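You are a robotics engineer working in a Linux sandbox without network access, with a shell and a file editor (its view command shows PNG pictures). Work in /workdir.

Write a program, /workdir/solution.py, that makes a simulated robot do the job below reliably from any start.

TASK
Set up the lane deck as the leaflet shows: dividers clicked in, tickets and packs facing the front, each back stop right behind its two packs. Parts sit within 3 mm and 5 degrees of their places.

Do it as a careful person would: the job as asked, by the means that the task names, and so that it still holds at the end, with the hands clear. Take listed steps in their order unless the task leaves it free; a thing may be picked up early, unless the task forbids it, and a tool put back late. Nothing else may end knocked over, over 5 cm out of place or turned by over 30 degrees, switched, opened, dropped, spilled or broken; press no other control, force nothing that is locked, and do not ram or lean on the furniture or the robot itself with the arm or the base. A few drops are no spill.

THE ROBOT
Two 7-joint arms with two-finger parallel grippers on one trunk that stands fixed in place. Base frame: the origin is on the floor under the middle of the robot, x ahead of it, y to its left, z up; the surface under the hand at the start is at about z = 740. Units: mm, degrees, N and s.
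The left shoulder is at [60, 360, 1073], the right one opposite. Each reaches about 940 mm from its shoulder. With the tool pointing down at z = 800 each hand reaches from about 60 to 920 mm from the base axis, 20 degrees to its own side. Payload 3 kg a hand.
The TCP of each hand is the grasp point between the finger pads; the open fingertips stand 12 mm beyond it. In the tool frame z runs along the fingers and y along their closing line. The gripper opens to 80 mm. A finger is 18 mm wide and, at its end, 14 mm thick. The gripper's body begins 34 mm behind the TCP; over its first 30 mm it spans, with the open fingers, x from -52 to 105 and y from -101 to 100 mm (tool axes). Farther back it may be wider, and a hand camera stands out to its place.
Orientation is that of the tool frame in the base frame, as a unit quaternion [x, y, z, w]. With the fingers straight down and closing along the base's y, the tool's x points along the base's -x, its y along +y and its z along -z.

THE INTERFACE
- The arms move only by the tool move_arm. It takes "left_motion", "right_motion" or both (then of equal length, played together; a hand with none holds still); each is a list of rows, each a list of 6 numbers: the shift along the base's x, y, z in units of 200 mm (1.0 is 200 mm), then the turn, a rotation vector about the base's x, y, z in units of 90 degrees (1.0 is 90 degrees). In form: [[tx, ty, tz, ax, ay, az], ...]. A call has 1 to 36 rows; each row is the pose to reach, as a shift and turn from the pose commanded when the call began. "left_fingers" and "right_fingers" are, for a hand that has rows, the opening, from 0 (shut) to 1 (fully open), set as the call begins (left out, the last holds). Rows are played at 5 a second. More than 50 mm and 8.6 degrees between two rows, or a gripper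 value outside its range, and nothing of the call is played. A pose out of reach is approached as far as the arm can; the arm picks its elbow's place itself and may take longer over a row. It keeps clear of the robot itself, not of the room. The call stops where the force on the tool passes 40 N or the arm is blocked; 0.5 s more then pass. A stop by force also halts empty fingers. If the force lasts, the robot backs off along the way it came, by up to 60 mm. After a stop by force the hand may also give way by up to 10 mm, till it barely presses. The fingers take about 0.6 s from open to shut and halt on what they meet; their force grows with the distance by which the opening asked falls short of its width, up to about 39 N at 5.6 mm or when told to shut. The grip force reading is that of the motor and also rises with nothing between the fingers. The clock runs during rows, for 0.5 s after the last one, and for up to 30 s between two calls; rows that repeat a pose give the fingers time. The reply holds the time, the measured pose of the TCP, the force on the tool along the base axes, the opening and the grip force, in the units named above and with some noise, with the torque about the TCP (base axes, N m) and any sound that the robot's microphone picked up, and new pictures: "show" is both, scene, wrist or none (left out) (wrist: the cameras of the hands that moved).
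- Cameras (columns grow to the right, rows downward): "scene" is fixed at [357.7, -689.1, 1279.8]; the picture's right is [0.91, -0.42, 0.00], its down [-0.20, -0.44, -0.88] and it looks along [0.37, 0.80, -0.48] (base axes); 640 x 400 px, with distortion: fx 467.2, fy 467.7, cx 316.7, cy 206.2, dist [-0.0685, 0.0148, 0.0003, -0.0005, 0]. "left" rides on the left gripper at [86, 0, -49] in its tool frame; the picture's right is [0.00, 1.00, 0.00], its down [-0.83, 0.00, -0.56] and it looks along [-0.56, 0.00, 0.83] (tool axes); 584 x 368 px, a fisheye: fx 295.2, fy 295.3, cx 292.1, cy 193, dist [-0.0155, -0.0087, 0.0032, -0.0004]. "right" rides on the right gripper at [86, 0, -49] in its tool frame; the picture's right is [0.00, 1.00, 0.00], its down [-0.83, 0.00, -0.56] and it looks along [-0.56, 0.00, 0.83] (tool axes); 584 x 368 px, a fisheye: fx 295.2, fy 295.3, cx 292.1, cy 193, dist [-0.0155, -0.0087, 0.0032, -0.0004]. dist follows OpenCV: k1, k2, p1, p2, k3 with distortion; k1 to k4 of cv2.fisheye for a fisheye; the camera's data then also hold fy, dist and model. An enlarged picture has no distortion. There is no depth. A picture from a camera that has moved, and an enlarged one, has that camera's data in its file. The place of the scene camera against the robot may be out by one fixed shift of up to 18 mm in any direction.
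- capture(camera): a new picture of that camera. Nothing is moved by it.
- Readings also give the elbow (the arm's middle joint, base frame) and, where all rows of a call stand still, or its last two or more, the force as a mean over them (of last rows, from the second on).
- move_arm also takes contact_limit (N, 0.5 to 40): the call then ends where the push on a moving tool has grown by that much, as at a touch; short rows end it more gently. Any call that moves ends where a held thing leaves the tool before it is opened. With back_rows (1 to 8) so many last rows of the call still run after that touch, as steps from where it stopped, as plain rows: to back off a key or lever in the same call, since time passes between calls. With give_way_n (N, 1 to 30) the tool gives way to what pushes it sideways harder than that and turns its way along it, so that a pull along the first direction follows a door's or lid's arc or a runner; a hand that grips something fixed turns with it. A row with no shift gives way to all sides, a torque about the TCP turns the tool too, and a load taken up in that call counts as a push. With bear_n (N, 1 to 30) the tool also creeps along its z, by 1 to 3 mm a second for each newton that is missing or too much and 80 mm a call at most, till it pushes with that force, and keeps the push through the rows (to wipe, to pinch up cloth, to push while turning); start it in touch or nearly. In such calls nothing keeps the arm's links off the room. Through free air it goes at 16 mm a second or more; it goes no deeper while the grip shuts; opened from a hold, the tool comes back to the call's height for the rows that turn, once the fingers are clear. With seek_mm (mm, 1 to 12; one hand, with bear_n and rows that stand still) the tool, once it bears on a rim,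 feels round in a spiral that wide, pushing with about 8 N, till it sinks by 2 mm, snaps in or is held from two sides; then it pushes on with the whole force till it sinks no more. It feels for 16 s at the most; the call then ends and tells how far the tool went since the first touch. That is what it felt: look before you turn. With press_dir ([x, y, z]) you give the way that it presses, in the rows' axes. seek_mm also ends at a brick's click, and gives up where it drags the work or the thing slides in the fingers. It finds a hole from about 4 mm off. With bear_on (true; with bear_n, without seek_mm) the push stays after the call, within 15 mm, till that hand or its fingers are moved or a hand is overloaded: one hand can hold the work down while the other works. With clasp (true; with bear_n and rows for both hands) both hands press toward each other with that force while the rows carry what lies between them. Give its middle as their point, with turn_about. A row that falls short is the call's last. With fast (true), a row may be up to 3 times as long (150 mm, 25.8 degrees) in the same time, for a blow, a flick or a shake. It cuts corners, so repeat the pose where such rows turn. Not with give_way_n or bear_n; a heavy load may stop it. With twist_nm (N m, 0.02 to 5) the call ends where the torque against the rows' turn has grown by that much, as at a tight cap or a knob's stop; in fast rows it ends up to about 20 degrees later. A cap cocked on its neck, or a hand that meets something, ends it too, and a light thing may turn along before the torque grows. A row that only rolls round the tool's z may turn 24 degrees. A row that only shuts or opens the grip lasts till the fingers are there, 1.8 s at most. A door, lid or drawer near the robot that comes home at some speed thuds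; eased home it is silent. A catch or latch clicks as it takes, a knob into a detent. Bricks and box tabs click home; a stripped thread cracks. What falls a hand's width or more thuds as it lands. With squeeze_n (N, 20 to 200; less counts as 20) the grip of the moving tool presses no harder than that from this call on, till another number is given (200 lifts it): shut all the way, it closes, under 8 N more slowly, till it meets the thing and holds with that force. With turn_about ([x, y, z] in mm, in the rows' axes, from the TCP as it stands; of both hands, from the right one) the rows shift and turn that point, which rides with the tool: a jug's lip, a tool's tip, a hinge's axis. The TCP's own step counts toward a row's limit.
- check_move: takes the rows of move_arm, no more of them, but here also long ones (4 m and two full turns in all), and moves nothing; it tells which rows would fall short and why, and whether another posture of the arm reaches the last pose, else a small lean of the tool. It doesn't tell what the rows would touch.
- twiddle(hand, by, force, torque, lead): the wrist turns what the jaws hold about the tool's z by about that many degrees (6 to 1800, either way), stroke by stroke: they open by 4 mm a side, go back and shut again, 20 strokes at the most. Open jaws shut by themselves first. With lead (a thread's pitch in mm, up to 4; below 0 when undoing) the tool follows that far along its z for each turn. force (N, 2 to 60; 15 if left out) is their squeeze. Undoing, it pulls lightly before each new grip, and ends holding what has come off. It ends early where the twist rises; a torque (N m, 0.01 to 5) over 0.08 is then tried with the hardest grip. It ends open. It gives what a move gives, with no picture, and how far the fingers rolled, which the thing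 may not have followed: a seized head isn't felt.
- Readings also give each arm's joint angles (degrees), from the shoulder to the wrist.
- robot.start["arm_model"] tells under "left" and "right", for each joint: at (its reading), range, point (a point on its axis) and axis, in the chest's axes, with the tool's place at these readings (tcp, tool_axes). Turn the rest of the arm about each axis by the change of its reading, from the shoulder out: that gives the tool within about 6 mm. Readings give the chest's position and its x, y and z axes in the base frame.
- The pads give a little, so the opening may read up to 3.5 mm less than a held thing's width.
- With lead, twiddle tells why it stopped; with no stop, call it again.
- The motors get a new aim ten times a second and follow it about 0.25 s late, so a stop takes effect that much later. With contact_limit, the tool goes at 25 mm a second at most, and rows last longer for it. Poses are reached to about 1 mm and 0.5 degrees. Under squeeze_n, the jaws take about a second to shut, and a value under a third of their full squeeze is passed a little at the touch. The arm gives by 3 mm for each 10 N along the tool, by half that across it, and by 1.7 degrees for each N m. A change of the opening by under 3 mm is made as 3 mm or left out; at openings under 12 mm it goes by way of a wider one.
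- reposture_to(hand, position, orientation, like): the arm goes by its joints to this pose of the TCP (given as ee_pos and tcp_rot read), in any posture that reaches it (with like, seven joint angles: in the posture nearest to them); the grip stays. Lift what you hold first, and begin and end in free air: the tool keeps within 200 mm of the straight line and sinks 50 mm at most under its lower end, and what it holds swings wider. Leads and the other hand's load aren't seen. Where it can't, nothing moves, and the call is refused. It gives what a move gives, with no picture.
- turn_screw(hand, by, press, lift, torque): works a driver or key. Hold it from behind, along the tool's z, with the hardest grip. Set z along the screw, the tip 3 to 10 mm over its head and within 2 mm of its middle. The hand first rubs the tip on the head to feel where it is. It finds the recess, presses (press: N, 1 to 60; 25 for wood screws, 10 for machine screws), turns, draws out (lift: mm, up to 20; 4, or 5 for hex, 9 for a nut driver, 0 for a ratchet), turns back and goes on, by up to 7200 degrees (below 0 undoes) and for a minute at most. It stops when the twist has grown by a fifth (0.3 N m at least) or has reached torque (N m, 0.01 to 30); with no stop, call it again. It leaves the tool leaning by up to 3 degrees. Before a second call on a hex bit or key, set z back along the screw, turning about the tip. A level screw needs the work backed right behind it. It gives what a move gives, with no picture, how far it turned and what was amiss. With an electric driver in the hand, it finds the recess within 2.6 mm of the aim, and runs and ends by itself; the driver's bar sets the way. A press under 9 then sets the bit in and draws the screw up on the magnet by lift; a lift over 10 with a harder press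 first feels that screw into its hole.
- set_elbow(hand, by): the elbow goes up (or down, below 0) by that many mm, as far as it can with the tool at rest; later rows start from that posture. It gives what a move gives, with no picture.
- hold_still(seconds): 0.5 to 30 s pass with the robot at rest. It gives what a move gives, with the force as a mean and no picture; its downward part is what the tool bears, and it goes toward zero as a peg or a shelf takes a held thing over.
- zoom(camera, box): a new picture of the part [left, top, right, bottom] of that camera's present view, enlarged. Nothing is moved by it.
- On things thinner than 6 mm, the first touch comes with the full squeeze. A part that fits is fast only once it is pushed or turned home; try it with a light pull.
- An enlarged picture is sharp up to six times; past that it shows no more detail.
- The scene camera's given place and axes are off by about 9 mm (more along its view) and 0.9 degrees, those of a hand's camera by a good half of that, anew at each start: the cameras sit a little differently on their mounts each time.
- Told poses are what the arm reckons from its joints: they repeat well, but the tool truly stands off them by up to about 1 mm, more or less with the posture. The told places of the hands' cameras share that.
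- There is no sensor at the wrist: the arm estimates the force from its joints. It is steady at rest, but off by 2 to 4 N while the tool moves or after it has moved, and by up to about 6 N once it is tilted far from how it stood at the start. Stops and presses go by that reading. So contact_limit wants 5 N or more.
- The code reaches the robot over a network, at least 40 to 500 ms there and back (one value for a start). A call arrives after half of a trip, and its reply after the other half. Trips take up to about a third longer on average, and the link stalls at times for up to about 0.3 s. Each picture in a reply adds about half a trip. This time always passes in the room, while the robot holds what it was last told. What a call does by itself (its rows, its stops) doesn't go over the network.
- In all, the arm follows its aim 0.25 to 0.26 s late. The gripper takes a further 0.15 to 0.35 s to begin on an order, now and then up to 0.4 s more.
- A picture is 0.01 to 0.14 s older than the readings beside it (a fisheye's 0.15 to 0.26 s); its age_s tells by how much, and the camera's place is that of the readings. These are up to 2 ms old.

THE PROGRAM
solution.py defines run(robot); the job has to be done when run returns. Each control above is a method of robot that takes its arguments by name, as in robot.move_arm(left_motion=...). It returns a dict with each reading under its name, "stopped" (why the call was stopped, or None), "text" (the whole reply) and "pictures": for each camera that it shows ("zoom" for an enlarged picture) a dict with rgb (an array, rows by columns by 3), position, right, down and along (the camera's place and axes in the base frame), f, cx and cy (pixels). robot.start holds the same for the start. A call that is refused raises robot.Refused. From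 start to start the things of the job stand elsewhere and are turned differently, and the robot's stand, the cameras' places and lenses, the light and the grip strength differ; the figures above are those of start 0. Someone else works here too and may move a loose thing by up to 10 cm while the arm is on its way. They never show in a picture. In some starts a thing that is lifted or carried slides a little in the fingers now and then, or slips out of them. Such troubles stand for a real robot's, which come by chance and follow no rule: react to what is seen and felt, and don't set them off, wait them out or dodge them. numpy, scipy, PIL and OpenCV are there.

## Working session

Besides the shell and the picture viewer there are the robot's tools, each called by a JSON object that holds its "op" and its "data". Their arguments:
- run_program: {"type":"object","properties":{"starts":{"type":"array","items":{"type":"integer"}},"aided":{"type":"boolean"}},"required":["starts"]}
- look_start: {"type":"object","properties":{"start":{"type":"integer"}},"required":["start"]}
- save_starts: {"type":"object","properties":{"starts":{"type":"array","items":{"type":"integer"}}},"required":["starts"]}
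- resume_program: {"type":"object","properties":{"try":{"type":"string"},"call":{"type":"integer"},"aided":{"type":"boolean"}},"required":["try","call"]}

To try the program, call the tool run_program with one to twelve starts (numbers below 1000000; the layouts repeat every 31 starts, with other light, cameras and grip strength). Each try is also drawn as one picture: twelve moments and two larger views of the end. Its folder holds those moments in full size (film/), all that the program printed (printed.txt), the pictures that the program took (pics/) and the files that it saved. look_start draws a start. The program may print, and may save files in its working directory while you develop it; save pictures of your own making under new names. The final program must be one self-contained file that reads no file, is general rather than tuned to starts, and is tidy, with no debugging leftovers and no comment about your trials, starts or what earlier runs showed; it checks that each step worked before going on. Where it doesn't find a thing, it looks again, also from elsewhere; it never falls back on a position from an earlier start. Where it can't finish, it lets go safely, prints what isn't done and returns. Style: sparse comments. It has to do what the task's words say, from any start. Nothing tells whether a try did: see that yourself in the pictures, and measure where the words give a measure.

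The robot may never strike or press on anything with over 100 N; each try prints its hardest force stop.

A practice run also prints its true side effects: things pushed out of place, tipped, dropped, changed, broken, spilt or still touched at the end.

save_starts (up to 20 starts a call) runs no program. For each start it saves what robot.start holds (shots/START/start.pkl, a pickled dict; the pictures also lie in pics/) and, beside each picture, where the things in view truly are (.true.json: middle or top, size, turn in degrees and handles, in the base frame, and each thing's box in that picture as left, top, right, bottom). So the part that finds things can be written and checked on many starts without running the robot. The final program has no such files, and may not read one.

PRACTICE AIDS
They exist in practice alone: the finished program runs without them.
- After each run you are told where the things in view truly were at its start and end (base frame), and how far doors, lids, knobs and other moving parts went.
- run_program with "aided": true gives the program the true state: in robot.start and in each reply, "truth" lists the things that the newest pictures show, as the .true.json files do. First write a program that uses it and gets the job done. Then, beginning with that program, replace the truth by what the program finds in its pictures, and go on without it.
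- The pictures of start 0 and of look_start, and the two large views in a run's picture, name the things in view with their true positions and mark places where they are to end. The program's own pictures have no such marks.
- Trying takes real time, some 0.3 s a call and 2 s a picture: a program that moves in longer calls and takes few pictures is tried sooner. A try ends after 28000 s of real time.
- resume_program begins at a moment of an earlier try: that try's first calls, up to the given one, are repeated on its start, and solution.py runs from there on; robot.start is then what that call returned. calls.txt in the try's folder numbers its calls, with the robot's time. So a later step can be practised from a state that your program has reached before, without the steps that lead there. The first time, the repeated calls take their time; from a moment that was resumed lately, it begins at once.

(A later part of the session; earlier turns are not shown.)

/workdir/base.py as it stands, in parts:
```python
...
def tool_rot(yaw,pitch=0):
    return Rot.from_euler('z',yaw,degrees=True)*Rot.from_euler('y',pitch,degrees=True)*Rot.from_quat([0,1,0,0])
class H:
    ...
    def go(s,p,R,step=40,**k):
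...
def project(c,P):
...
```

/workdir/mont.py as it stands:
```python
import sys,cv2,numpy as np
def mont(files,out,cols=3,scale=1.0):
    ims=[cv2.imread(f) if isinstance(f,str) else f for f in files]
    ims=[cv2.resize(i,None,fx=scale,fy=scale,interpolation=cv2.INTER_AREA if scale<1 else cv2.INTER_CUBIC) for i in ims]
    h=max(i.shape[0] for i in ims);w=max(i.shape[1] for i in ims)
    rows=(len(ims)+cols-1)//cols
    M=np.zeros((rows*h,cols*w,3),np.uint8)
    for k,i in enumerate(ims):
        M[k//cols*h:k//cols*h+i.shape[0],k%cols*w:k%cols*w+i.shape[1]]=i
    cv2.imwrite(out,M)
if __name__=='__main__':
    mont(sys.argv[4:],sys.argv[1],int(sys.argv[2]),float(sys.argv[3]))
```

View /workdir/v/a.png

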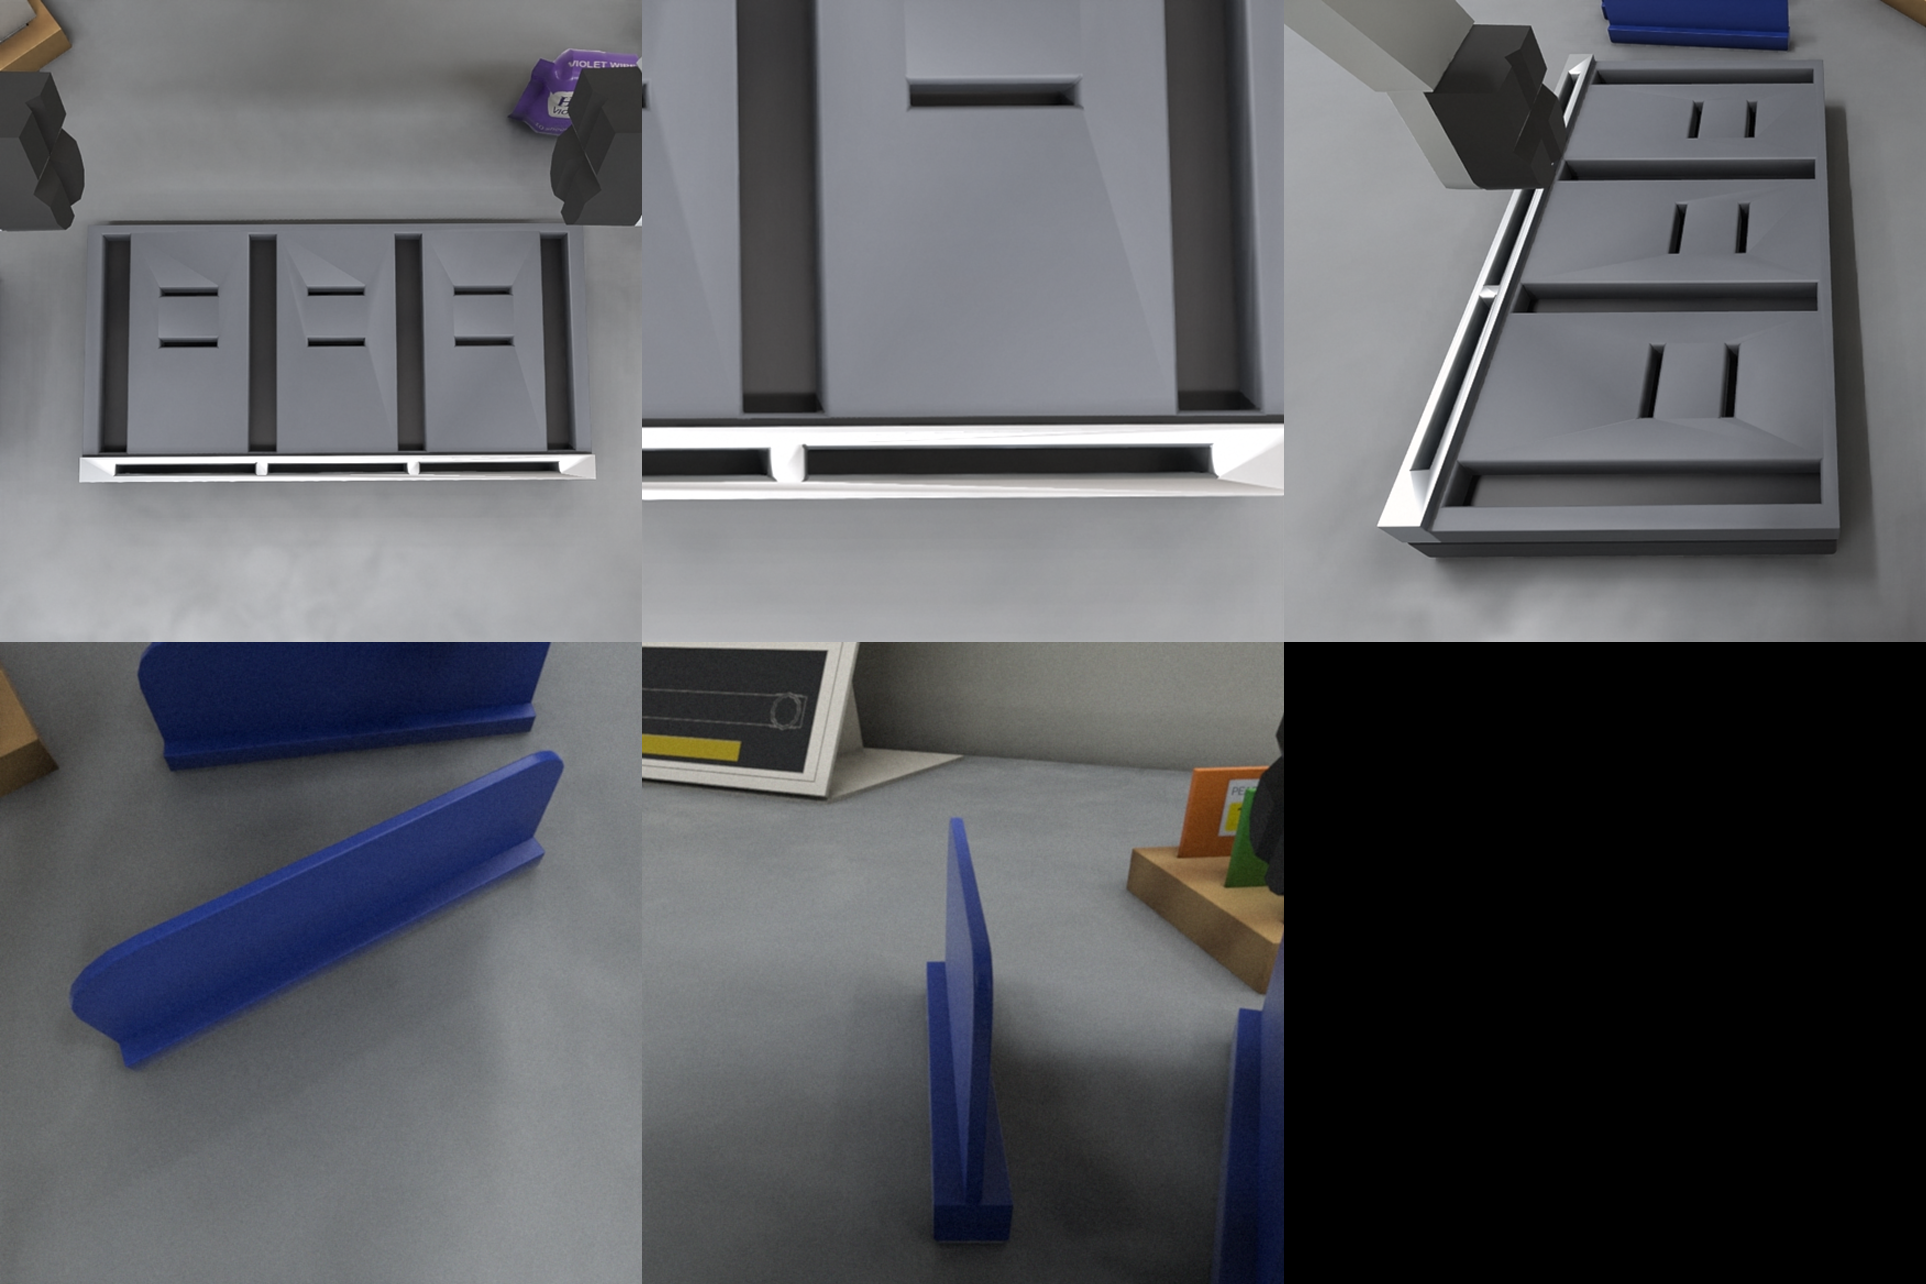

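```bash
cd /workdir; python3 - <<'E'
import cv2,glob,json
from mont import mont
ims=[]
for s in range(31):
    im=cv2.rotate(cv2.imread(f'shots/{s}/pics/000_right.png'),cv2.ROTATE_180)[0:170,100:484].copy()
    cv2.putText(im,str(s),(5,160),0,0.7,(0,255,255),2)
    ims.append(im)
mont(ims,'v/a.png',5,1)
for s in range(31):
  for c in ('scene',):
    for t in json.load(open(f'shots/{s}/pics/000_{c}.true.json'))['things']:
        if t['foot_top_z'][0]<740: print(s,t)
E
```

```text
2 {'name': 'lane divider', 'centre': [562.0, 309.0, 745.0], 'size': [14.0, 118.0, 52.0], 'yaw': 83.0, 'tilt': 97, 'foot_top_z': [735.0, 755.0], 'box': [215, 204, 238, 213]}
13 {'name': 'lane divider', 'centre': [610.0, 206.0, 745.0], 'size': [14.0, 118.0, 52.0], 'yaw': -94.0, 'tilt': 97, 'foot_top_z': [735.0, 755.0], 'box': [265, 257, 322, 290]}
16 {'name': 'lane divider', 'centre': [632.0, 300.0, 745.0], 'size': [14.0, 118.0, 52.0], 'yaw': 82.0, 'tilt': 97, 'foot_top_z': [735.0, 755.0], 'box': [255, 255, 299, 285]}
16 {'name': 'lane divider', 'centre': [684.0, 484.0, 745.0], 'size': [14.0, 118.0, 52.0], 'yaw': 80.0, 'tilt': 97, 'foot_top_z': [735.0, 755.0], 'box': [168, 276, 216, 312]}
21 {'name': 'lane divider', 'centre': [537.0, 336.0, 745.0], 'size': [14.0, 118.0, 52.0], 'yaw': -54.0, 'tilt': 97, 'foot_top_z': [735.0, 755.0], 'box': [252, 321, 342, 354]}
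26 {'name': 'lane divider', 'centre': [547.0, 257.0, 745.0], 'size': [14.0, 118.0, 52.0], 'yaw': 73.0, 'tilt': 97, 'foot_top_z': [735.0, 755.0], 'box': [227, 206, 285, 218]}
```

View /workdir/v/a.png

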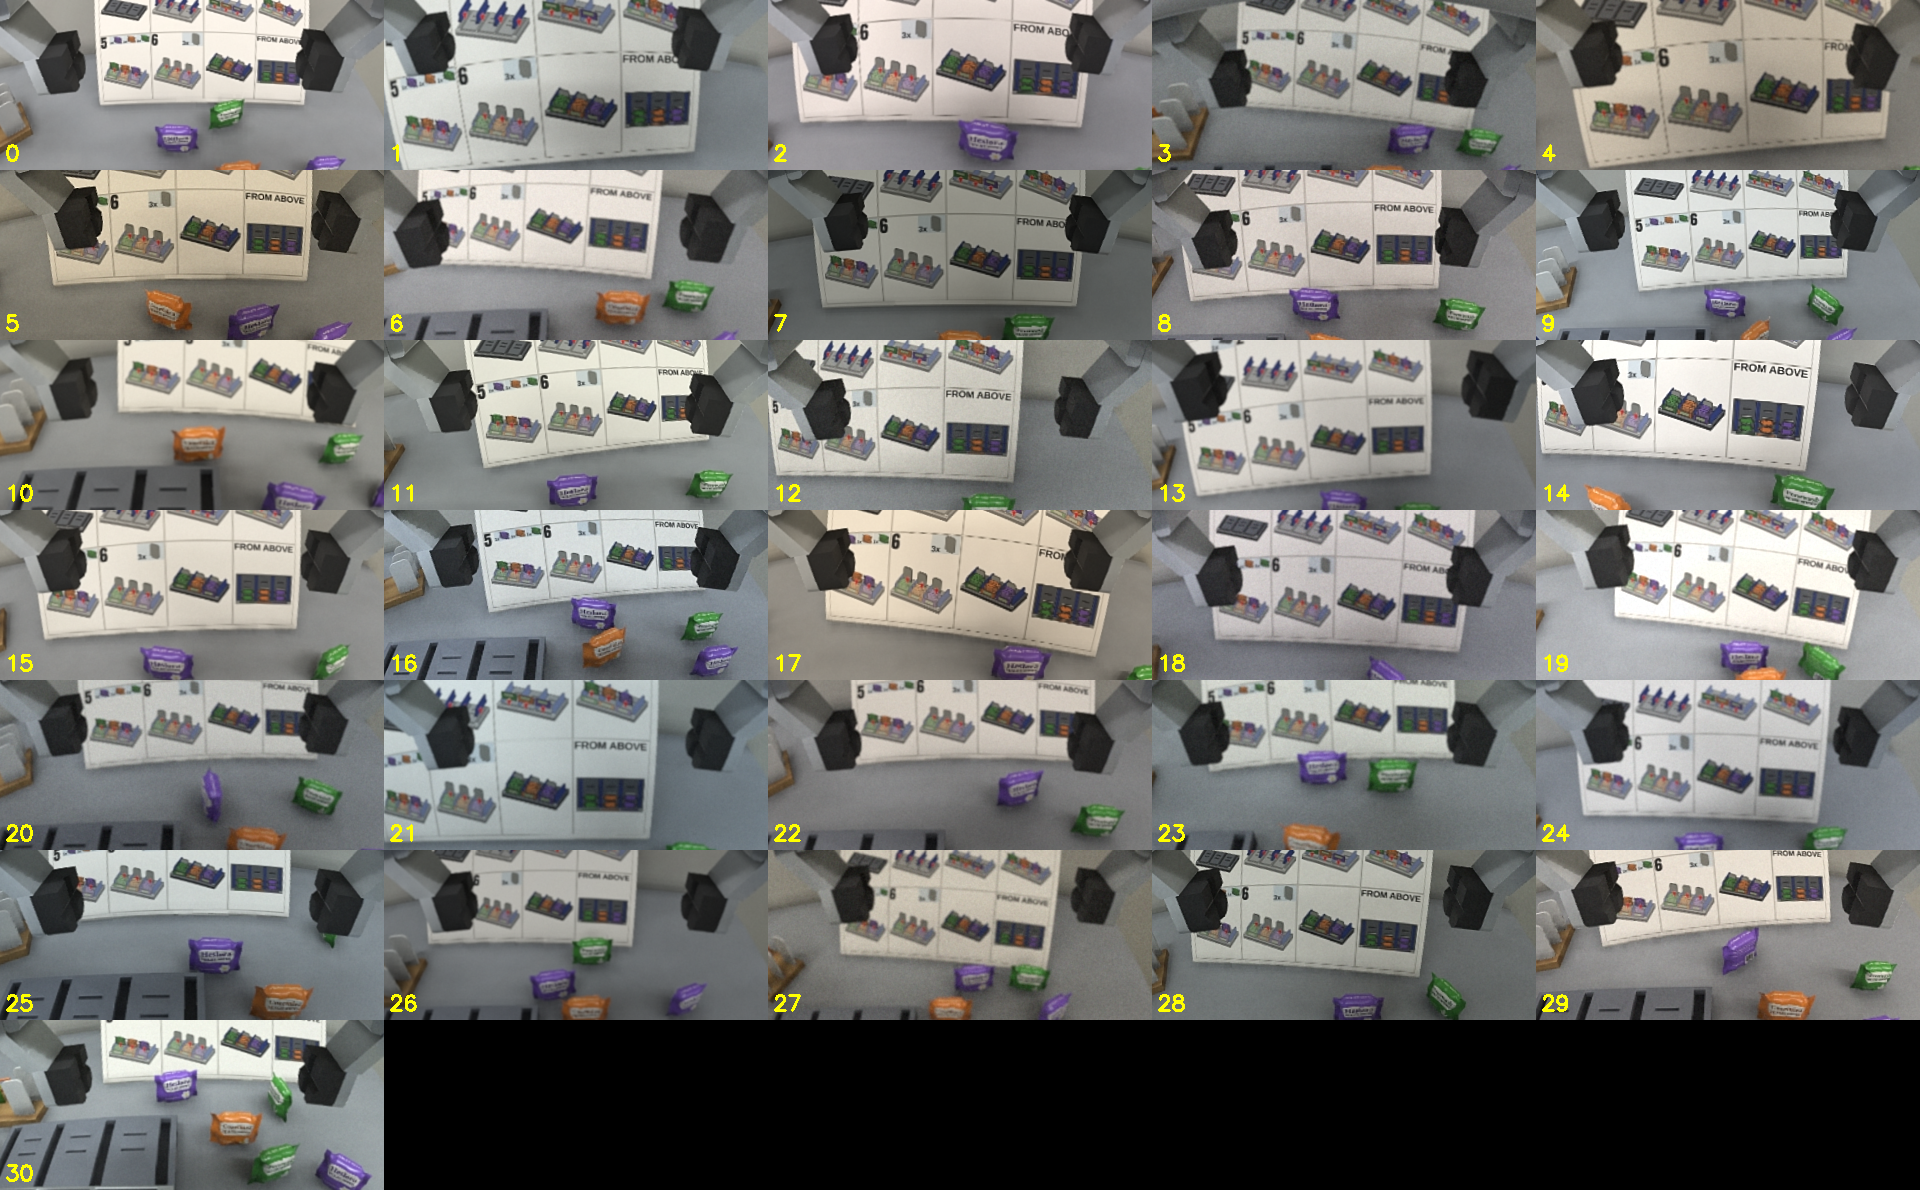

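```bash
cd /workdir; python3 - <<'E'
import cv2,glob,json
from mont import mont
ims=[]
for s,c in [(2,'left'),(13,'left'),(16,'left'),(21,'left'),(26,'left'),(17,'left'),(19,'right'),(21,'right'),(29,'right')]:
    im=cv2.rotate(cv2.imread(f'shots/{s}/pics/000_{c}.png'),cv2.ROTATE_180).copy()
    cv2.putText(im,str(s),(5,160),0,0.7,(0,255,255),2)
    ims.append(im)
mont(ims,'v/a.png',3,1)
E
```

```text
(no output)
```

View /workdir/v/a.png

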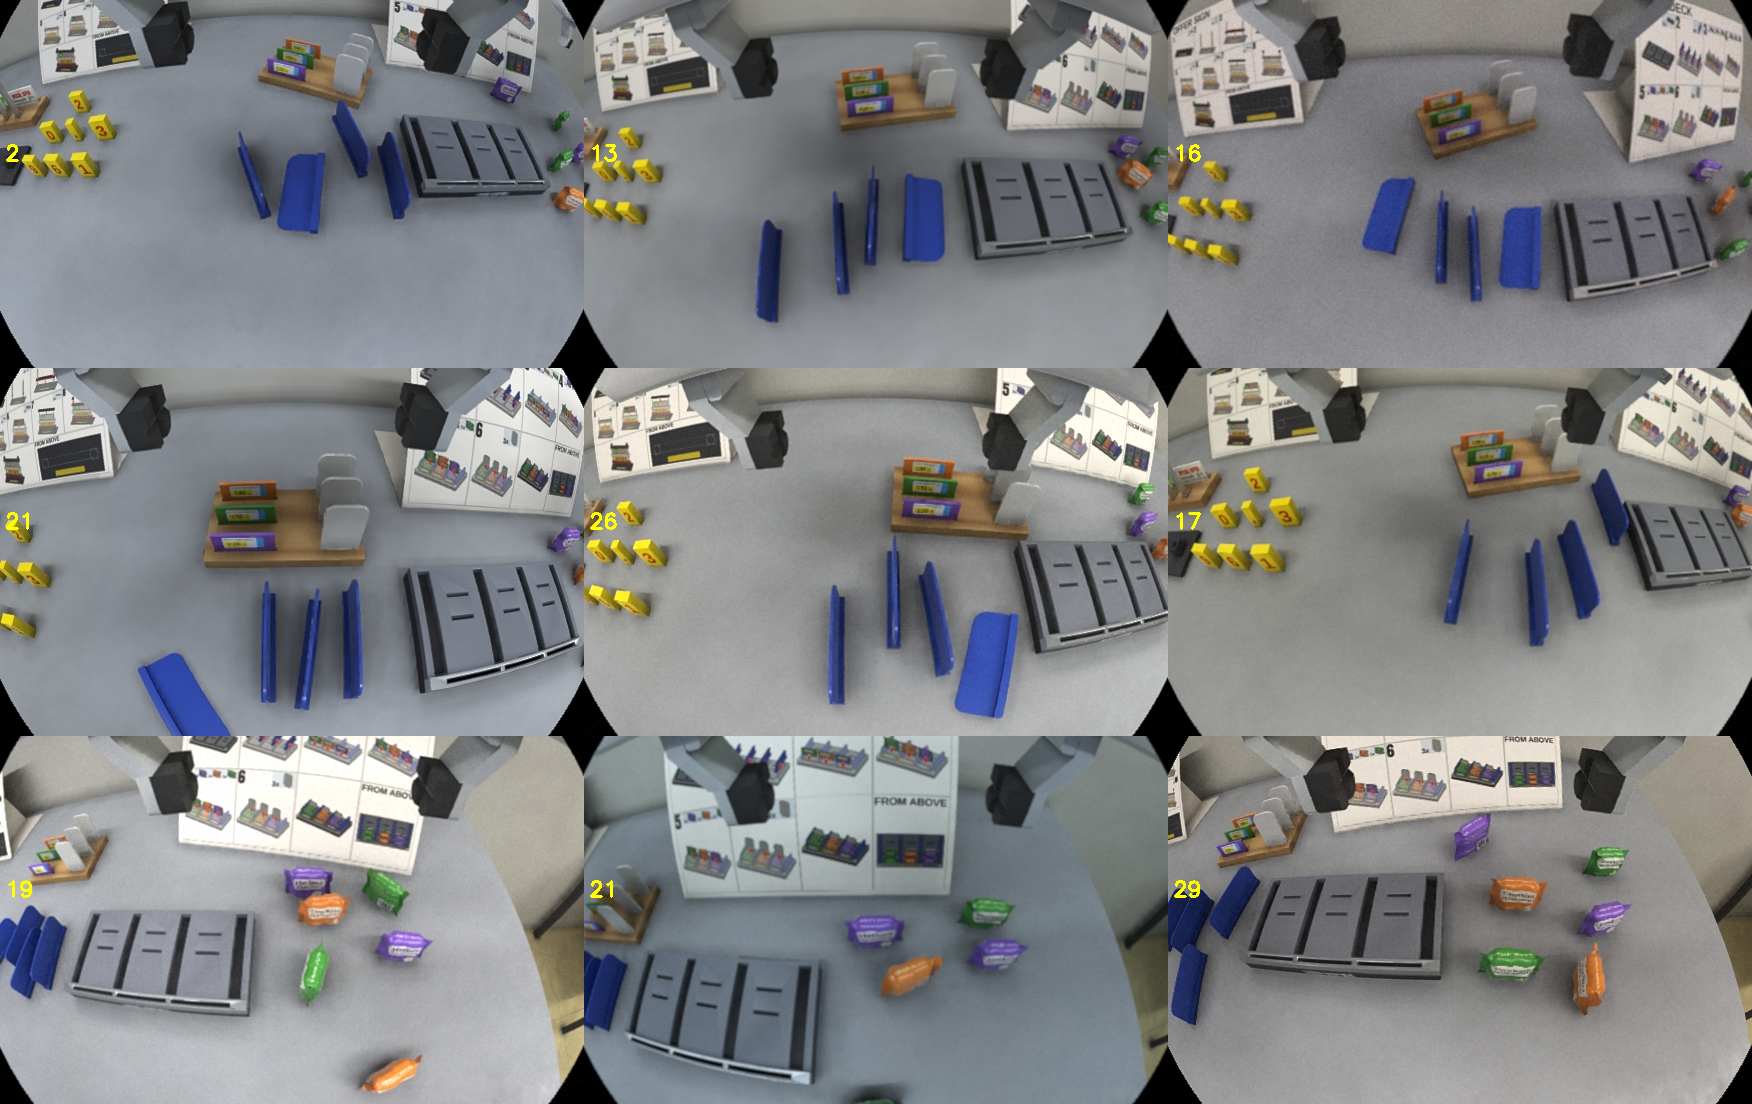

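```bash
cd /workdir; cat >> base.py <<'E'
REC=[]
def look(h,target,dist,az,el,half_mm,tag,roll=0,extra=()):
    """camera at dist from target; az = heading of the view, el = angle from vertical"""
    R=Rot.from_euler('z',az,degrees=True)*Rot.from_euler('x',roll,degrees=True)*tool_rot(0,34-el)
    along=R.apply([-0.56,0,0.83]);cp=np.array(target,float)-along*dist
    p=cp-R.apply([86,0,-49])
    o=h.go(p,R,show='wrist')
    c=o['pictures'][h.side]
    for T,hm in [(target,half_mm)]+list(extra):
        half=295*np.arctan(hm/np.linalg.norm(np.array(T)-c['position']))
        u,v=project(c,T)[0]
        z=h.r.zoom(camera=h.side,box=[int(max(0,u-half)),int(max(0,v-half)),int(min(584,u+half)),int(min(368,v+half))])['pictures']['zoom']
        REC.append(dict(tag=tag,side=h.side,full=c,zoom=z,pos=o[h.side+'_ee_pos'],rot=o[h.side+'_tcp_rot'],q=o[h.side+'_joint angles']))
def dump(): pickle.dump(REC,open('rec.pkl','wb'))
E
cat base.py > solution.py; cat >> solution.py <<'E'
def run(robot):
    r=H(robot,'right');l=H(robot,'left')
    D=[625,65,760]
    l.go([500,450,1080],tool_rot(0))
    for d,az,el,ro in [(330,0,0,0),(260,0,34,0),(260,0,55,0),(260,45,34,0),(260,90,34,0),(260,-45,34,0),(260,-90,34,0),(260,90,55,0),(300,0,10,20)]:
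        look(r,D,d,az,el,150,'deck',ro,extra=[([590,10,760],60),([670,130,760],60)])
    look(r,[930,-90,880],300,0,60,200,'leaf',extra=[([900,-235,815],55)])
    r.go([500,-250,1000],tool_rot(0,0))
    for d,az,el,ro in [(330,0,0,0),(260,0,34,0),(260,0,55,0),(260,45,34,0),(260,90,34,0),(260,-45,34,0),(260,-90,34,0),(260,-90,55,0),(300,0,10,-20)]:
        look(l,D,d,az,el,150,'deck',ro,extra=[([590,130,760],60)])
    for d,az,el,ro in [(300,36,10,0),(280,36,50,0),(280,-54,50,0),(280,-9,40,0),(280,-90,30,0)]:
        look(l,[807,320,780],d,az,el,120,'rack',ro,extra=[([807,252,790],55),([742,341,770],50)])
    for d,az,el,ro in [(260,28,10,0),(220,-62,60,0),(220,28,50,0),(220,-17,50,0)]:
        look(l,[608,427,766],d,az,el,75,'div',ro)
    l.go([500,450,1080],tool_rot(0))
    for d,az,el,ro in [(260,36,0,0),(200,36,60,0),(200,126,60,0),(200,81,45,0),(200,-54,50,0)]:
        look(r,[478,-200,768],d,az,el,55,'pack',ro)
    dump()
E
```

```text
(no output)
```

{"op": "run_program", "data": {"starts": [0], "aided": true}}

```text
start 0: the program ran to its end; ended at 116 s after 107 calls; force stops 0; side effects: none; picture: runs/007_start0/film.png
truly, at the start (base frame, mm): aloe price fence middle [775.0, 365.0, 766.0], turned -54.0 degrees; back stop middle [807.0, 252.0, 788.0], turned -54.0 degrees; aloe mini wipes pack middle [624.0, -177.0, 768.0], turned -116.0 degrees; aloe mini wipes pack middle [820.0, -167.0, 768.0], turned -66.0 degrees; peach price fence middle [807.0, 388.0, 766.0], turned -54.0 degrees; back stop middle [839.0, 276.0, 788.0], turned -54.0 degrees; peach mini wipes pack middle [687.0, -170.0, 768.0], turned -86.0 degrees; peach mini wipes pack middle [478.0, -200.0, 768.0], turned -54.0 degrees; violet price fence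 middle [742.0, 341.0, 766.0], turned -54.0 degrees; back stop middle [872.0, 299.0, 788.0], turned -54.0 degrees; violet mini wipes pack middle [761.0, -79.0, 768.0], turned -92.0 degrees; violet mini wipes pack middle [697.0, -318.0, 768.0], turned -85.0 degrees; lane divider middle [610.0, 270.0, 766.0], turned -96.0 degrees; lane divider middle [599.0, 311.0, 766.0], turned -86.0 degrees; lane divider middle [607.0, 358.0, 766.0], turned -82.0 degrees; lane divider middle [608.0, 427.0, 766.0], turned -62.0 degrees
truly, at the end (base frame, mm): aloe price fence middle [775.0, 365.0, 766.0], turned -54.0 degrees; back stop middle [807.0, 252.0, 788.0], turned -54.0 degrees; aloe mini wipes pack middle [624.0, -177.0, 768.0], turned -116.0 degrees; aloe mini wipes pack middle [820.0, -167.0, 768.0], turned -66.0 degrees; peach price fence middle [807.0, 388.0, 766.0], turned -54.0 degrees; back stop middle [839.0, 276.0, 788.0], turned -54.0 degrees; peach mini wipes pack middle [687.0, -170.0, 768.0], turned -86.0 degrees; peach mini wipes pack middle [478.0, -200.0, 768.0], turned -54.0 degrees; violet price fence middle [742.0, 341.0, 766.0], turned -54.0 degrees; back stop middle [872.0, 299.0, 788.0], turned -54.0 degrees; violet mini wipes pack middle [761.0, -79.0, 768.0], turned -92.0 degrees; violet mini wipes pack middle [697.0, -318.0, 768.0], turned -85.0 degrees; lane divider middle [610.0, 270.0, 766.0], turned -96.0 degrees; lane divider middle [599.0, 311.0, 766.0], turned -86.0 degrees; lane divider middle [607.0, 358.0, 766.0], turned -82.0 degrees; lane divider middle [608.0, 427.0, 766.0], turned -62.0 degrees
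8] [536.3, 32.4, 942.4] None 6.7
right [509.5828326   65.         894.36248535] [480.8, 32.7, 910.3] None 8.8
right [582.85643584  22.85643584 926.8       ] [554.2, -9.6, 942.3] None 11.7
right [625.    5.4 926.8] [596.6, -26.7, 942.6] None 14.5
right [582.85643584 107.14356416 926.8       ] [554.3, 75.1, 942.8] None 19.4
right [625.  124.6 926.8] [595.9, 92.5, 942.1] None 22.1
right [625.         -50.4171674  894.36248535] [596.0, -82.7, 909.9] None 28.1
right [631.43660109  -8.89738392 963.03139367] [603.0, -41.3, 978.6] None 32.0
right [ 768.62465885  -90.         1023.81237522] [739.8, -122.2, 1039.2] None 35.0
right [ 500. -250. 1000.] [471.7, -282.3, 1015.4] None 37.9
left [ 668.85357182   65.         1001.69880893] [667.1, 66.2, 1001.3] None 41.7
left [565.4  65.  926.8] [565.3, 65.3, 926.8] None 44.5
left [509.5828326   65.         894.36248535] [509.4, 65.3, 894.3] None 46.4
left [582.85643584  22.85643584 926.8       ] [582.5, 22.8, 926.6] None 49.2
left [625.    5.4 926.8] [624.9, 5.2, 926.2] None 51.7
left [582.85643584 107.14356416 926.8       ] [582.7, 107.3, 926.6] None 56.5
left [625.  124.6 926.8] [625.3, 125.2, 926.2] None 59.0
left [625.         180.4171674  894.36248535] [625.1, 180.7, 894.2] None 61.0
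left [631.43660109 138.89738392 963.03139367] [630.8, 138.7, 962.5] None 64.8
left [812.20731967 323.78333919 996.06149626] [779.7, 292.4, 990.6] None 67.7
left [711.04312603 250.28325021 936.78027024] [678.1, 219.0, 931.0] None 70.8
left [737.28325021 415.95687397 936.78027024] [704.5, 384.3, 930.9] None 74.7
left [718.52024097 334.01381711 954.99470041] [685.9, 302.7, 949.2] None 77.4
left [807.         377.83419747 967.89200516] [773.9, 346.9, 961.9] None 81.1
left [619.82828628 433.28921137 942.62088626] [587.4, 402.5, 936.3] None 85.6
left [564.80790087 508.23252392 869.77147793] [532.6, 477.3, 863.9] None 89.5
left [543.91205614 392.92383579 884.17085294] [511.4, 361.6, 878.4] None 93.1
left [538.58749352 448.22153291 884.17085294] [506.1, 417.2, 878.2] None 95.5
left [ 500.  450. 1080.] [467.0, 419.3, 1074.1] None 97.7
right [ 513.48569963 -174.21813008  939.61136415] [484.7, -206.4, 954.9] None 100.1
right [ 417.60035311 -243.88291215  861.7612536 ] [389.0, -276.8, 877.2] None 104.7
right [ 521.88291215 -260.39964689  861.7612536 ] [493.1, -293.3, 877.0] None 108.5
right [ 470.51508653 -247.25788376  877.88934658] [441.5, -279.8, 893.4] None 110.9
right [ 444.35377633 -153.68994605  873.30104717] [415.5, -186.1, 888.4] None 115.5
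```

```bash
cd /workdir; head -3 runs/007_start0/printed.txt; ls runs/007_start0; python3 - <<'E'
import pickle,cv2,numpy as np
from mont import mont
R=pickle.load(open('runs/007_start0/rec.pkl','rb'))
ims=[]
for i,r in enumerate(R):
    if i==0 or r['full'] is not R[i-1]['full']: print(i,r['tag'],r['side'],r['pos'],r['q'])
    im=cv2.rotate(r['zoom']['rgb'][:,:,::-1].copy(),cv2.ROTATE_180)
    cv2.putText(im,str(i),(5,40),0,1.3,(0,255,255),3);ims.append(im)
mont(ims[:47],'v/a.png',9,0.36)
mont(ims[47:],'v/b.png',6,0.55)
E
```

```text
left [ 500.  450. 1080.] [500.0, 449.9, 1079.7] None 1.6
right [ 668.85357182   65.         1001.69880893] [640.4, 32.7, 1016.5] None 3.7
right [565.4  65.  926.8] [536.3, 32.4, 942.4] None 6.7
calls.txt
film
film.png
pics
printed.txt
rec.pkl
solution.py
0 deck right [640.4, 32.7, 1016.5] [26.7, 62.3, 9.8, 27.5, 6.4, 113.9, 34.4]
3 deck right [536.3, 32.4, 942.4] [39.8, 18.3, 0.4, 115.5, -6.6, 41.5, 45.1]
6 deck right [480.8, 32.7, 910.3] [56.5, 14.2, -13.5, 131.3, -47.6, 21.1, 87.0]
9 deck right [554.2, -9.6, 942.3] [25.5, 16.3, 9.9, 119.3, -2.5, 38.2, -8.4]
12 deck right [596.6, -26.7, 942.6] [14.8, 21.9, 17.1, 110.8, -1.1, 44.9, -58.7]
15 deck right [554.3, 75.1, 942.8] [48.1, 26.6, -6.1, 101.3, -4.9, 51.9, 90.7]
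18 deck right [595.9, 92.5, 942.1] [70.3, 43.9, -39.3, 82.5, 22.8, 67.1, 118.7]
21 deck right [596.0, -82.7, 909.9] [6.9, 20.0, 17.5, 121.8, 36.9, 33.5, -97.3]
24 deck right [603.0, -41.3, 978.6] [21.3, 24.2, 3.0, 99.3, 25.7, 67.6, 8.6]
27 leaf right [739.8, -122.2, 1039.2] [34.3, 20.7, -15.8, 107.4, -14.9, 22.8, 33.2]
29 deck left [667.1, 66.2, 1001.3] [17.6, 63.1, 12.6, 28.7, 3.6, 119.5, 27.6]
31 deck left [565.3, 65.3, 926.8] [19.1, 17.1, 11.4, 118.9, -4.3, 44.5, 33.3]
33 deck left [509.4, 65.3, 894.3] [32.1, 11.2, -0.8, 138.7, -41.2, 15.8, 69.7]
35 deck left [582.5, 22.8, 926.6] [27.7, 22.3, 5.5, 110.7, -3.0, 46.9, 80.0]
37 deck left [624.9, 5.2, 926.2] [39.9, 29.8, -8.9, 98.9, 5.7, 51.8, 118.6]
39 deck left [582.7, 107.3, 926.6] [16.1, 16.3, 10.0, 120.2, -4.2, 43.6, -16.1]
41 deck left [625.3, 125.2, 926.2] [8.2, 21.5, 15.1, 112.9, -7.4, 46.5, -62.6]
43 deck left [625.1, 180.7, 894.2] [-10.2, 22.3, 25.1, 121.4, 19.4, 35.0, -92.7]
45 deck left [630.8, 138.7, 962.5] [5.0, 29.0, 10.7, 94.2, 19.7, 77.4, 3.2]
47 rack left [779.7, 292.4, 990.6] [-0.3, 65.7, 2.9, 24.9, 13.4, 108.9, 32.8]
50 rack left [678.1, 219.0, 931.0] [23.0, 20.7, -9.0, 115.8, -14.2, 34.6, 54.8]
53 rack left [704.5, 384.3, 930.9] [-22.6, 24.2, 19.5, 111.3, 8.3, 38.9, -72.5]
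56 rack left [685.9, 302.7, 949.2] [-2.6, 19.5, 8.0, 112.7, -2.2, 43.1, -9.4]
59 rack left [773.9, 346.9, 961.9] [-10.1, 36.9, 16.1, 82.6, -16.5, 63.3, -86.2]
62 div left [587.4, 402.5, 936.3] [-7.9, 19.4, 0.2, 110.7, 9.4, 73.7, 8.9]
63 div left [532.6, 477.3, 863.9] [-29.9, 11.9, 12.0, 139.4, 43.9, 32.9, -125.2]
64 div left [511.4, 361.6, 878.4] [22.6, 3.2, -25.0, 154.0, -25.7, 10.5, 43.6]
65 div left [506.1, 417.2, 878.2] [3.5, 2.9, -7.5, 153.7, 33.5, 11.4, -60.0]
66 pack right [484.7, -206.4, 954.9] [39.4, 8.2, -17.4, 124.3, -4.2, 74.5, -12.4]
67 pack right [389.0, -276.8, 877.2] [8.2, -10.0, 13.7, 164.6, 125.0, 11.7, -136.5]
68 pack right [493.1, -293.3, 877.0] [-0.8, 11.3, 0.9, 135.2, 30.7, 57.9, -148.1]
69 pack right [441.5, -279.8, 893.4] [4.5, -7.3, 5.9, 159.0, 39.9, 27.8, -105.9]
70 pack right [415.5, -186.1, 888.4] [-46.8, -40.2, 91.7, 156.2, 35.6, 31.2, 65.9]
```

View /workdir/v/a.png

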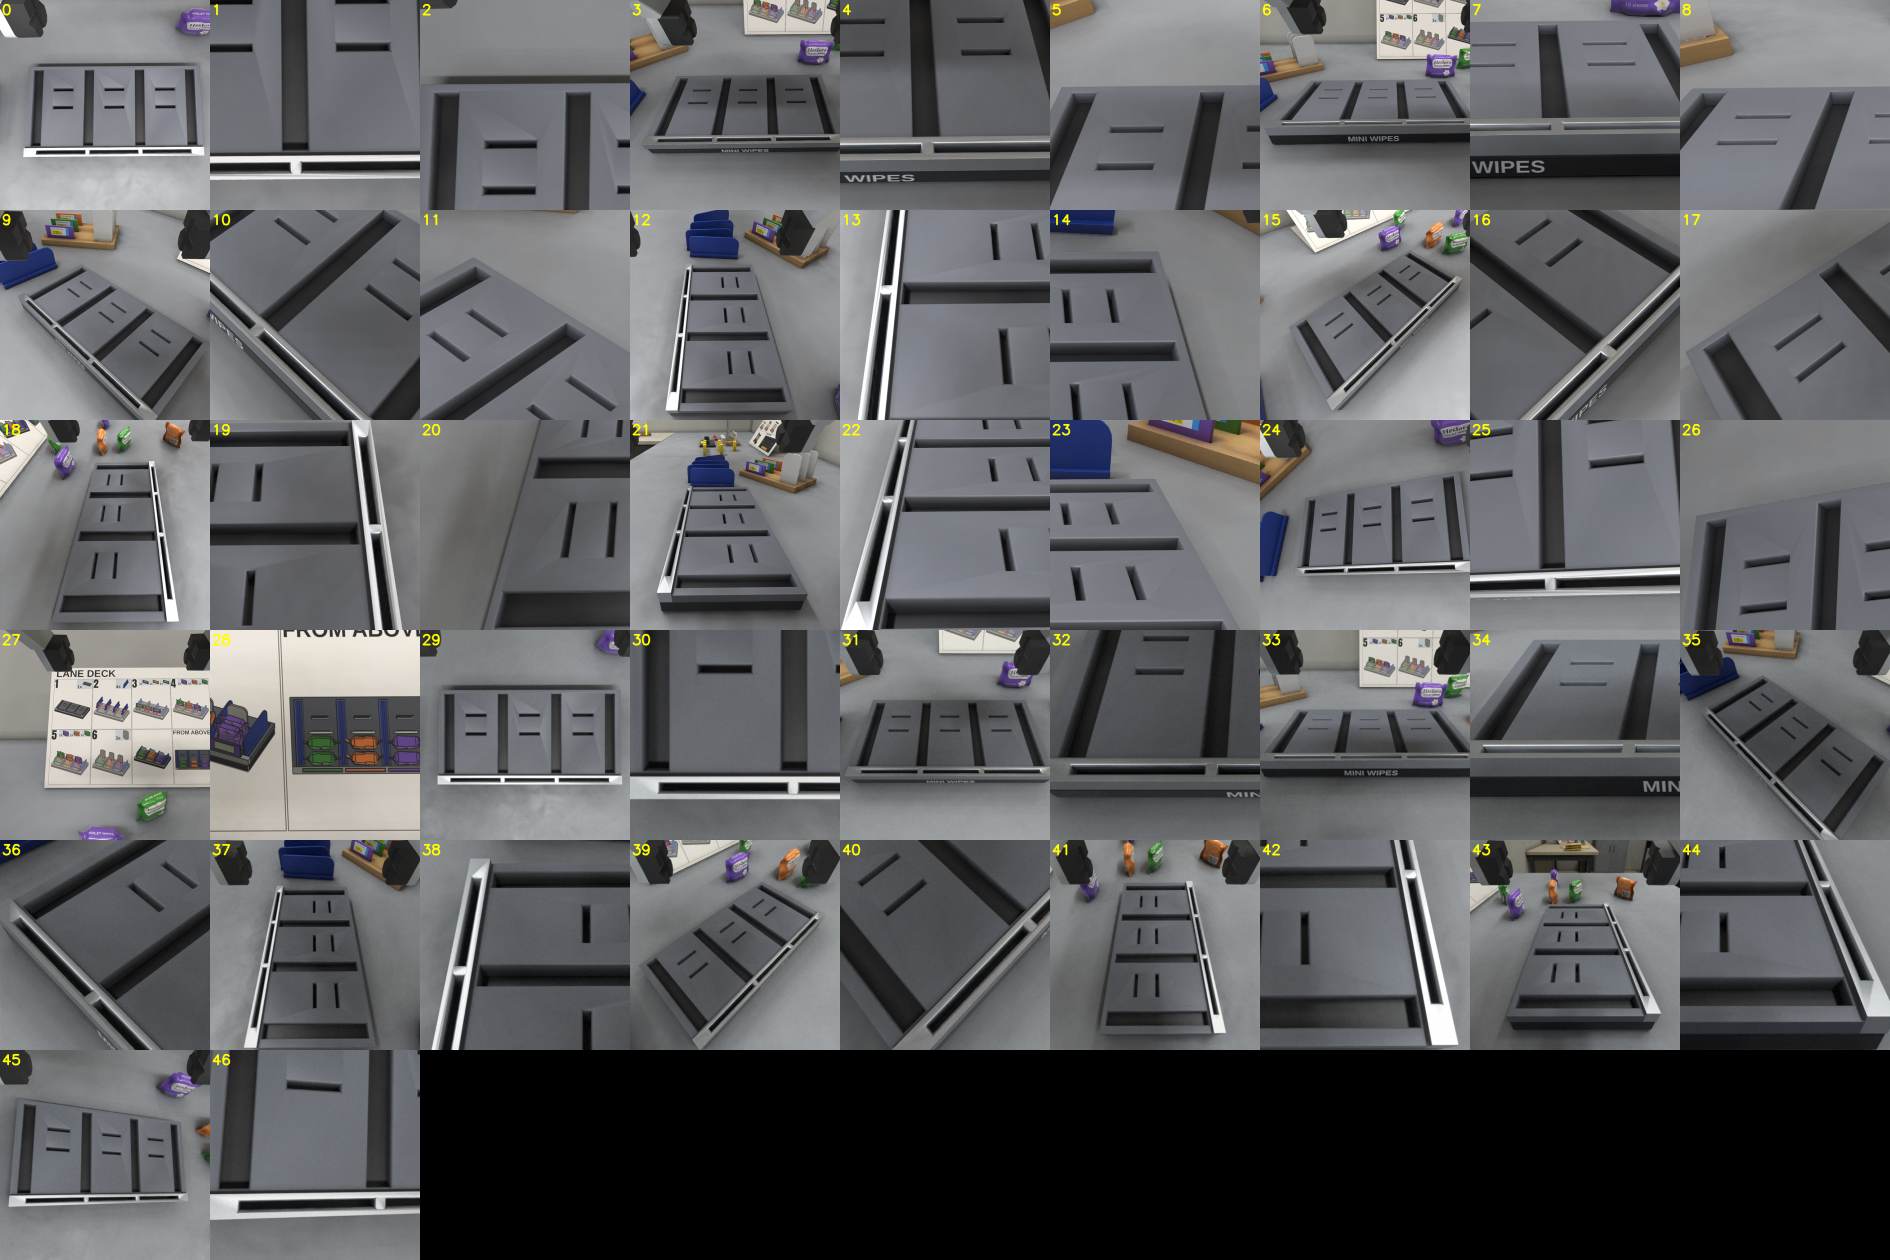

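View /workdir/v/b.png

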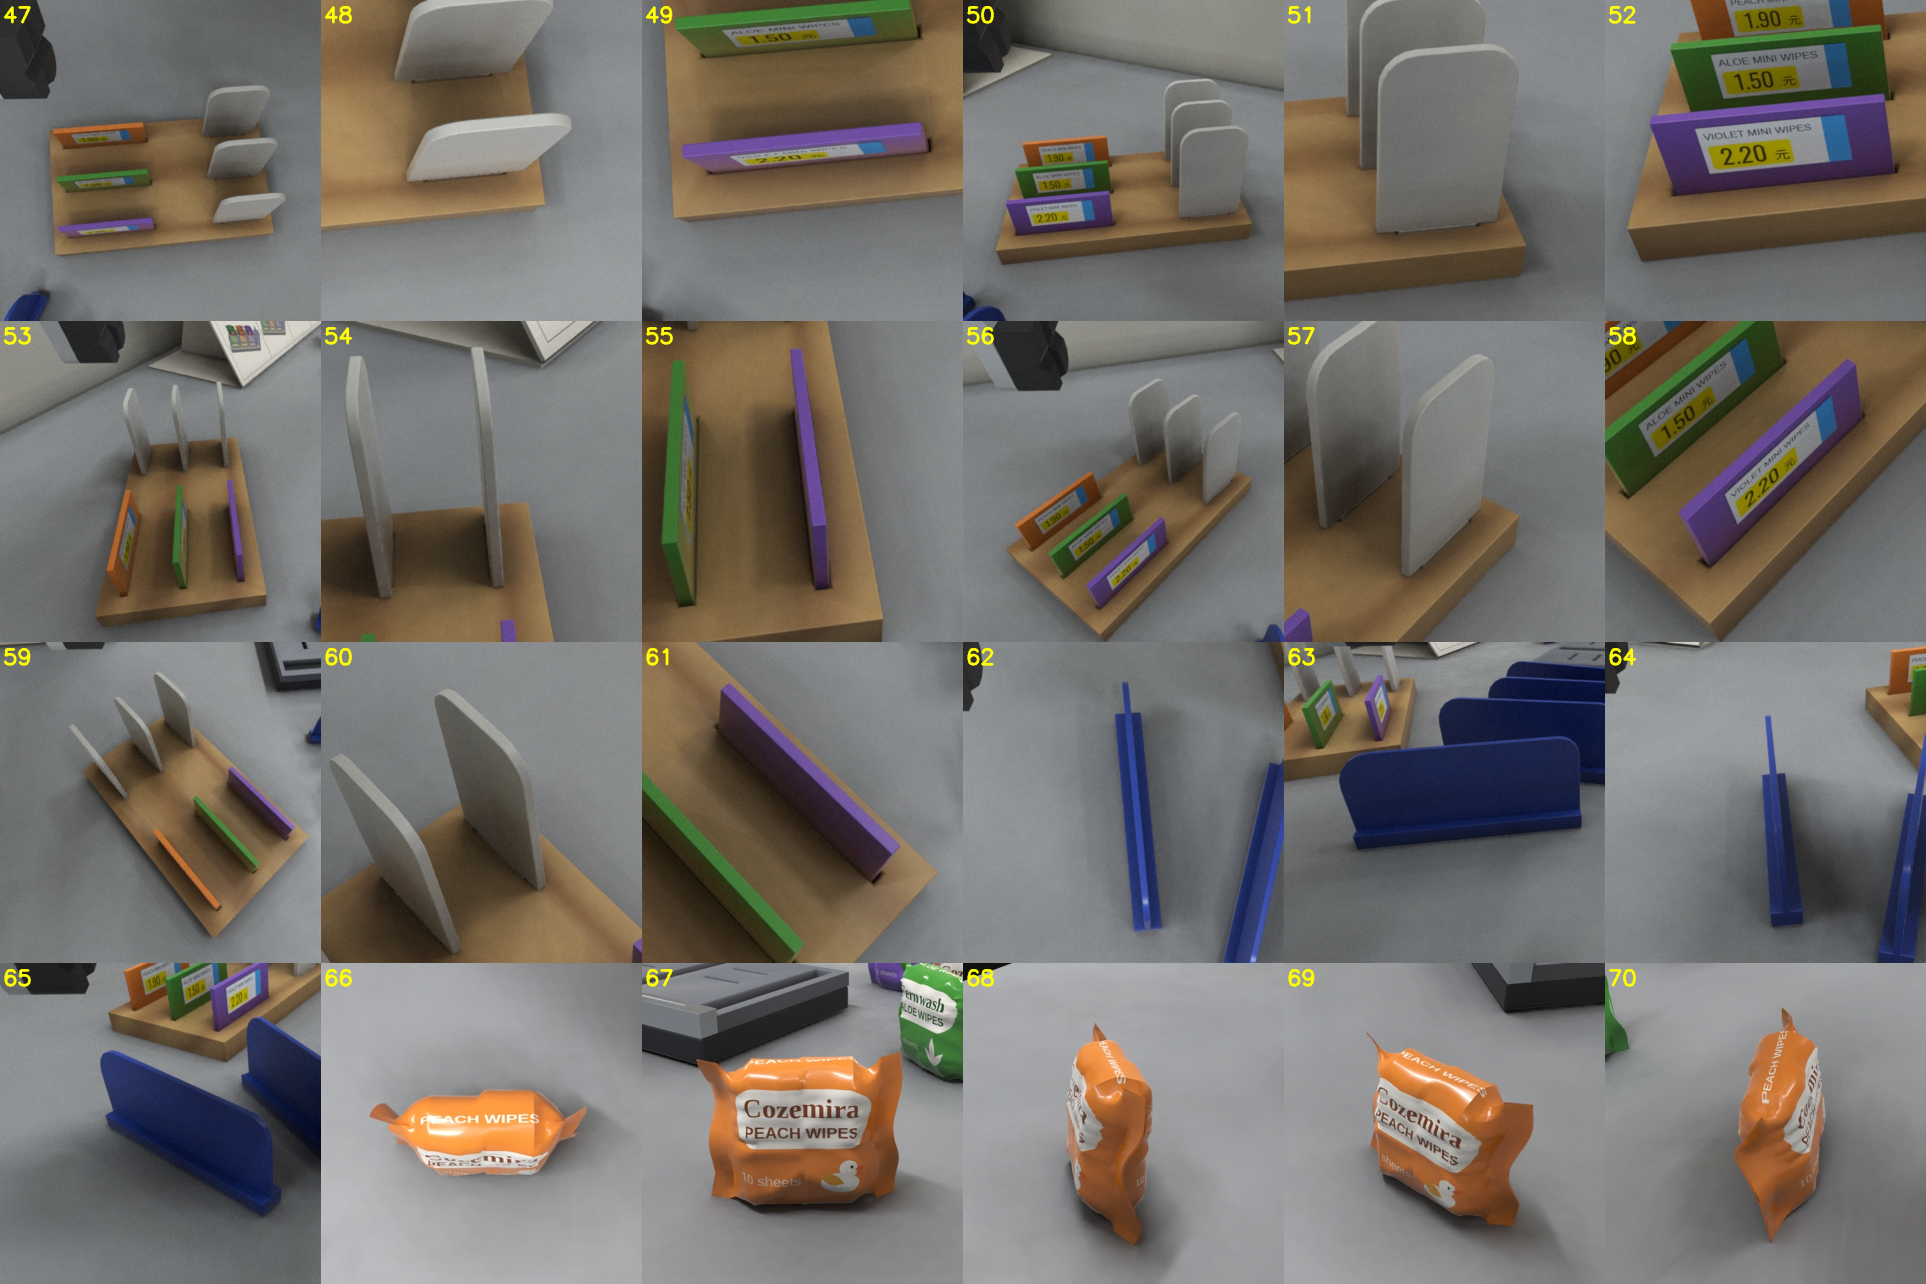

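```bash
cd /workdir; cp runs/007_start0/rec.pkl rec0.pkl; cat > dv.py <<'E'
import numpy as np,cv2,pickle
from base import project
from scipy.spatial.transform import Rotation as Rot
def ortho(c,o,ex,ey,w,h,s):
    a,b=np.meshgrid(np.arange(int(w*s))/s,np.arange(int(h*s))/s)
    P=np.array(o)+a.reshape(-1,1)*np.array(ex)+b.reshape(-1,1)*np.array(ey)
    uv=project(c,P).reshape(a.shape+(2,)).astype(np.float32)
    return cv2.remap(c['rgb'][:,:,::-1].copy(),uv[...,0],uv[...,1],cv2.INTER_CUBIC)
def grid(im,s,x0,y0,dx=1,dy=1,step=10):
    im=im.copy();ov=im.copy()
    for i in range(0,int(im.shape[1]/s)+1,step):
        cv2.line(ov,(int(i*s),0),(int(i*s),im.shape[0]),(0,255,255),1)
        if i%(2*step)==0: cv2.putText(im,'%g'%(x0+dx*i),(int(i*s)+2,12),0,0.4,(0,0,255),1);cv2.putText(ov,'%g'%(x0+dx*i),(int(i*s)+2,12),0,0.4,(0,0,255),1)
    for i in range(0,int(im.shape[0]/s)+1,step):
        cv2.line(ov,(0,int(i*s)),(im.shape[1],int(i*s)),(0,255,255),1)
        if i%(2*step)==0: cv2.putText(im,'%g'%(y0+dy*i),(2,int(i*s)-2),0,0.4,(0,0,255),1);cv2.putText(ov,'%g'%(y0+dy*i),(2,int(i*s)-2),0,0.4,(0,0,255),1)
    return cv2.addWeighted(im,0.75,ov,0.25,0)
E
python3 - <<'E'
from dv import *
from mont import mont
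R=pickle.load(open('rec0.pkl','rb'))
ims=[grid(ortho(R[i]['zoom'],[720,220,762],[0,-1,0],[-1,0,0],300,180,3.1),3.1,220,720,-1,-1) for i in (0,3,12,18)]
mont(ims,'v/a.png',2)
E
```

```text
(no output)
```

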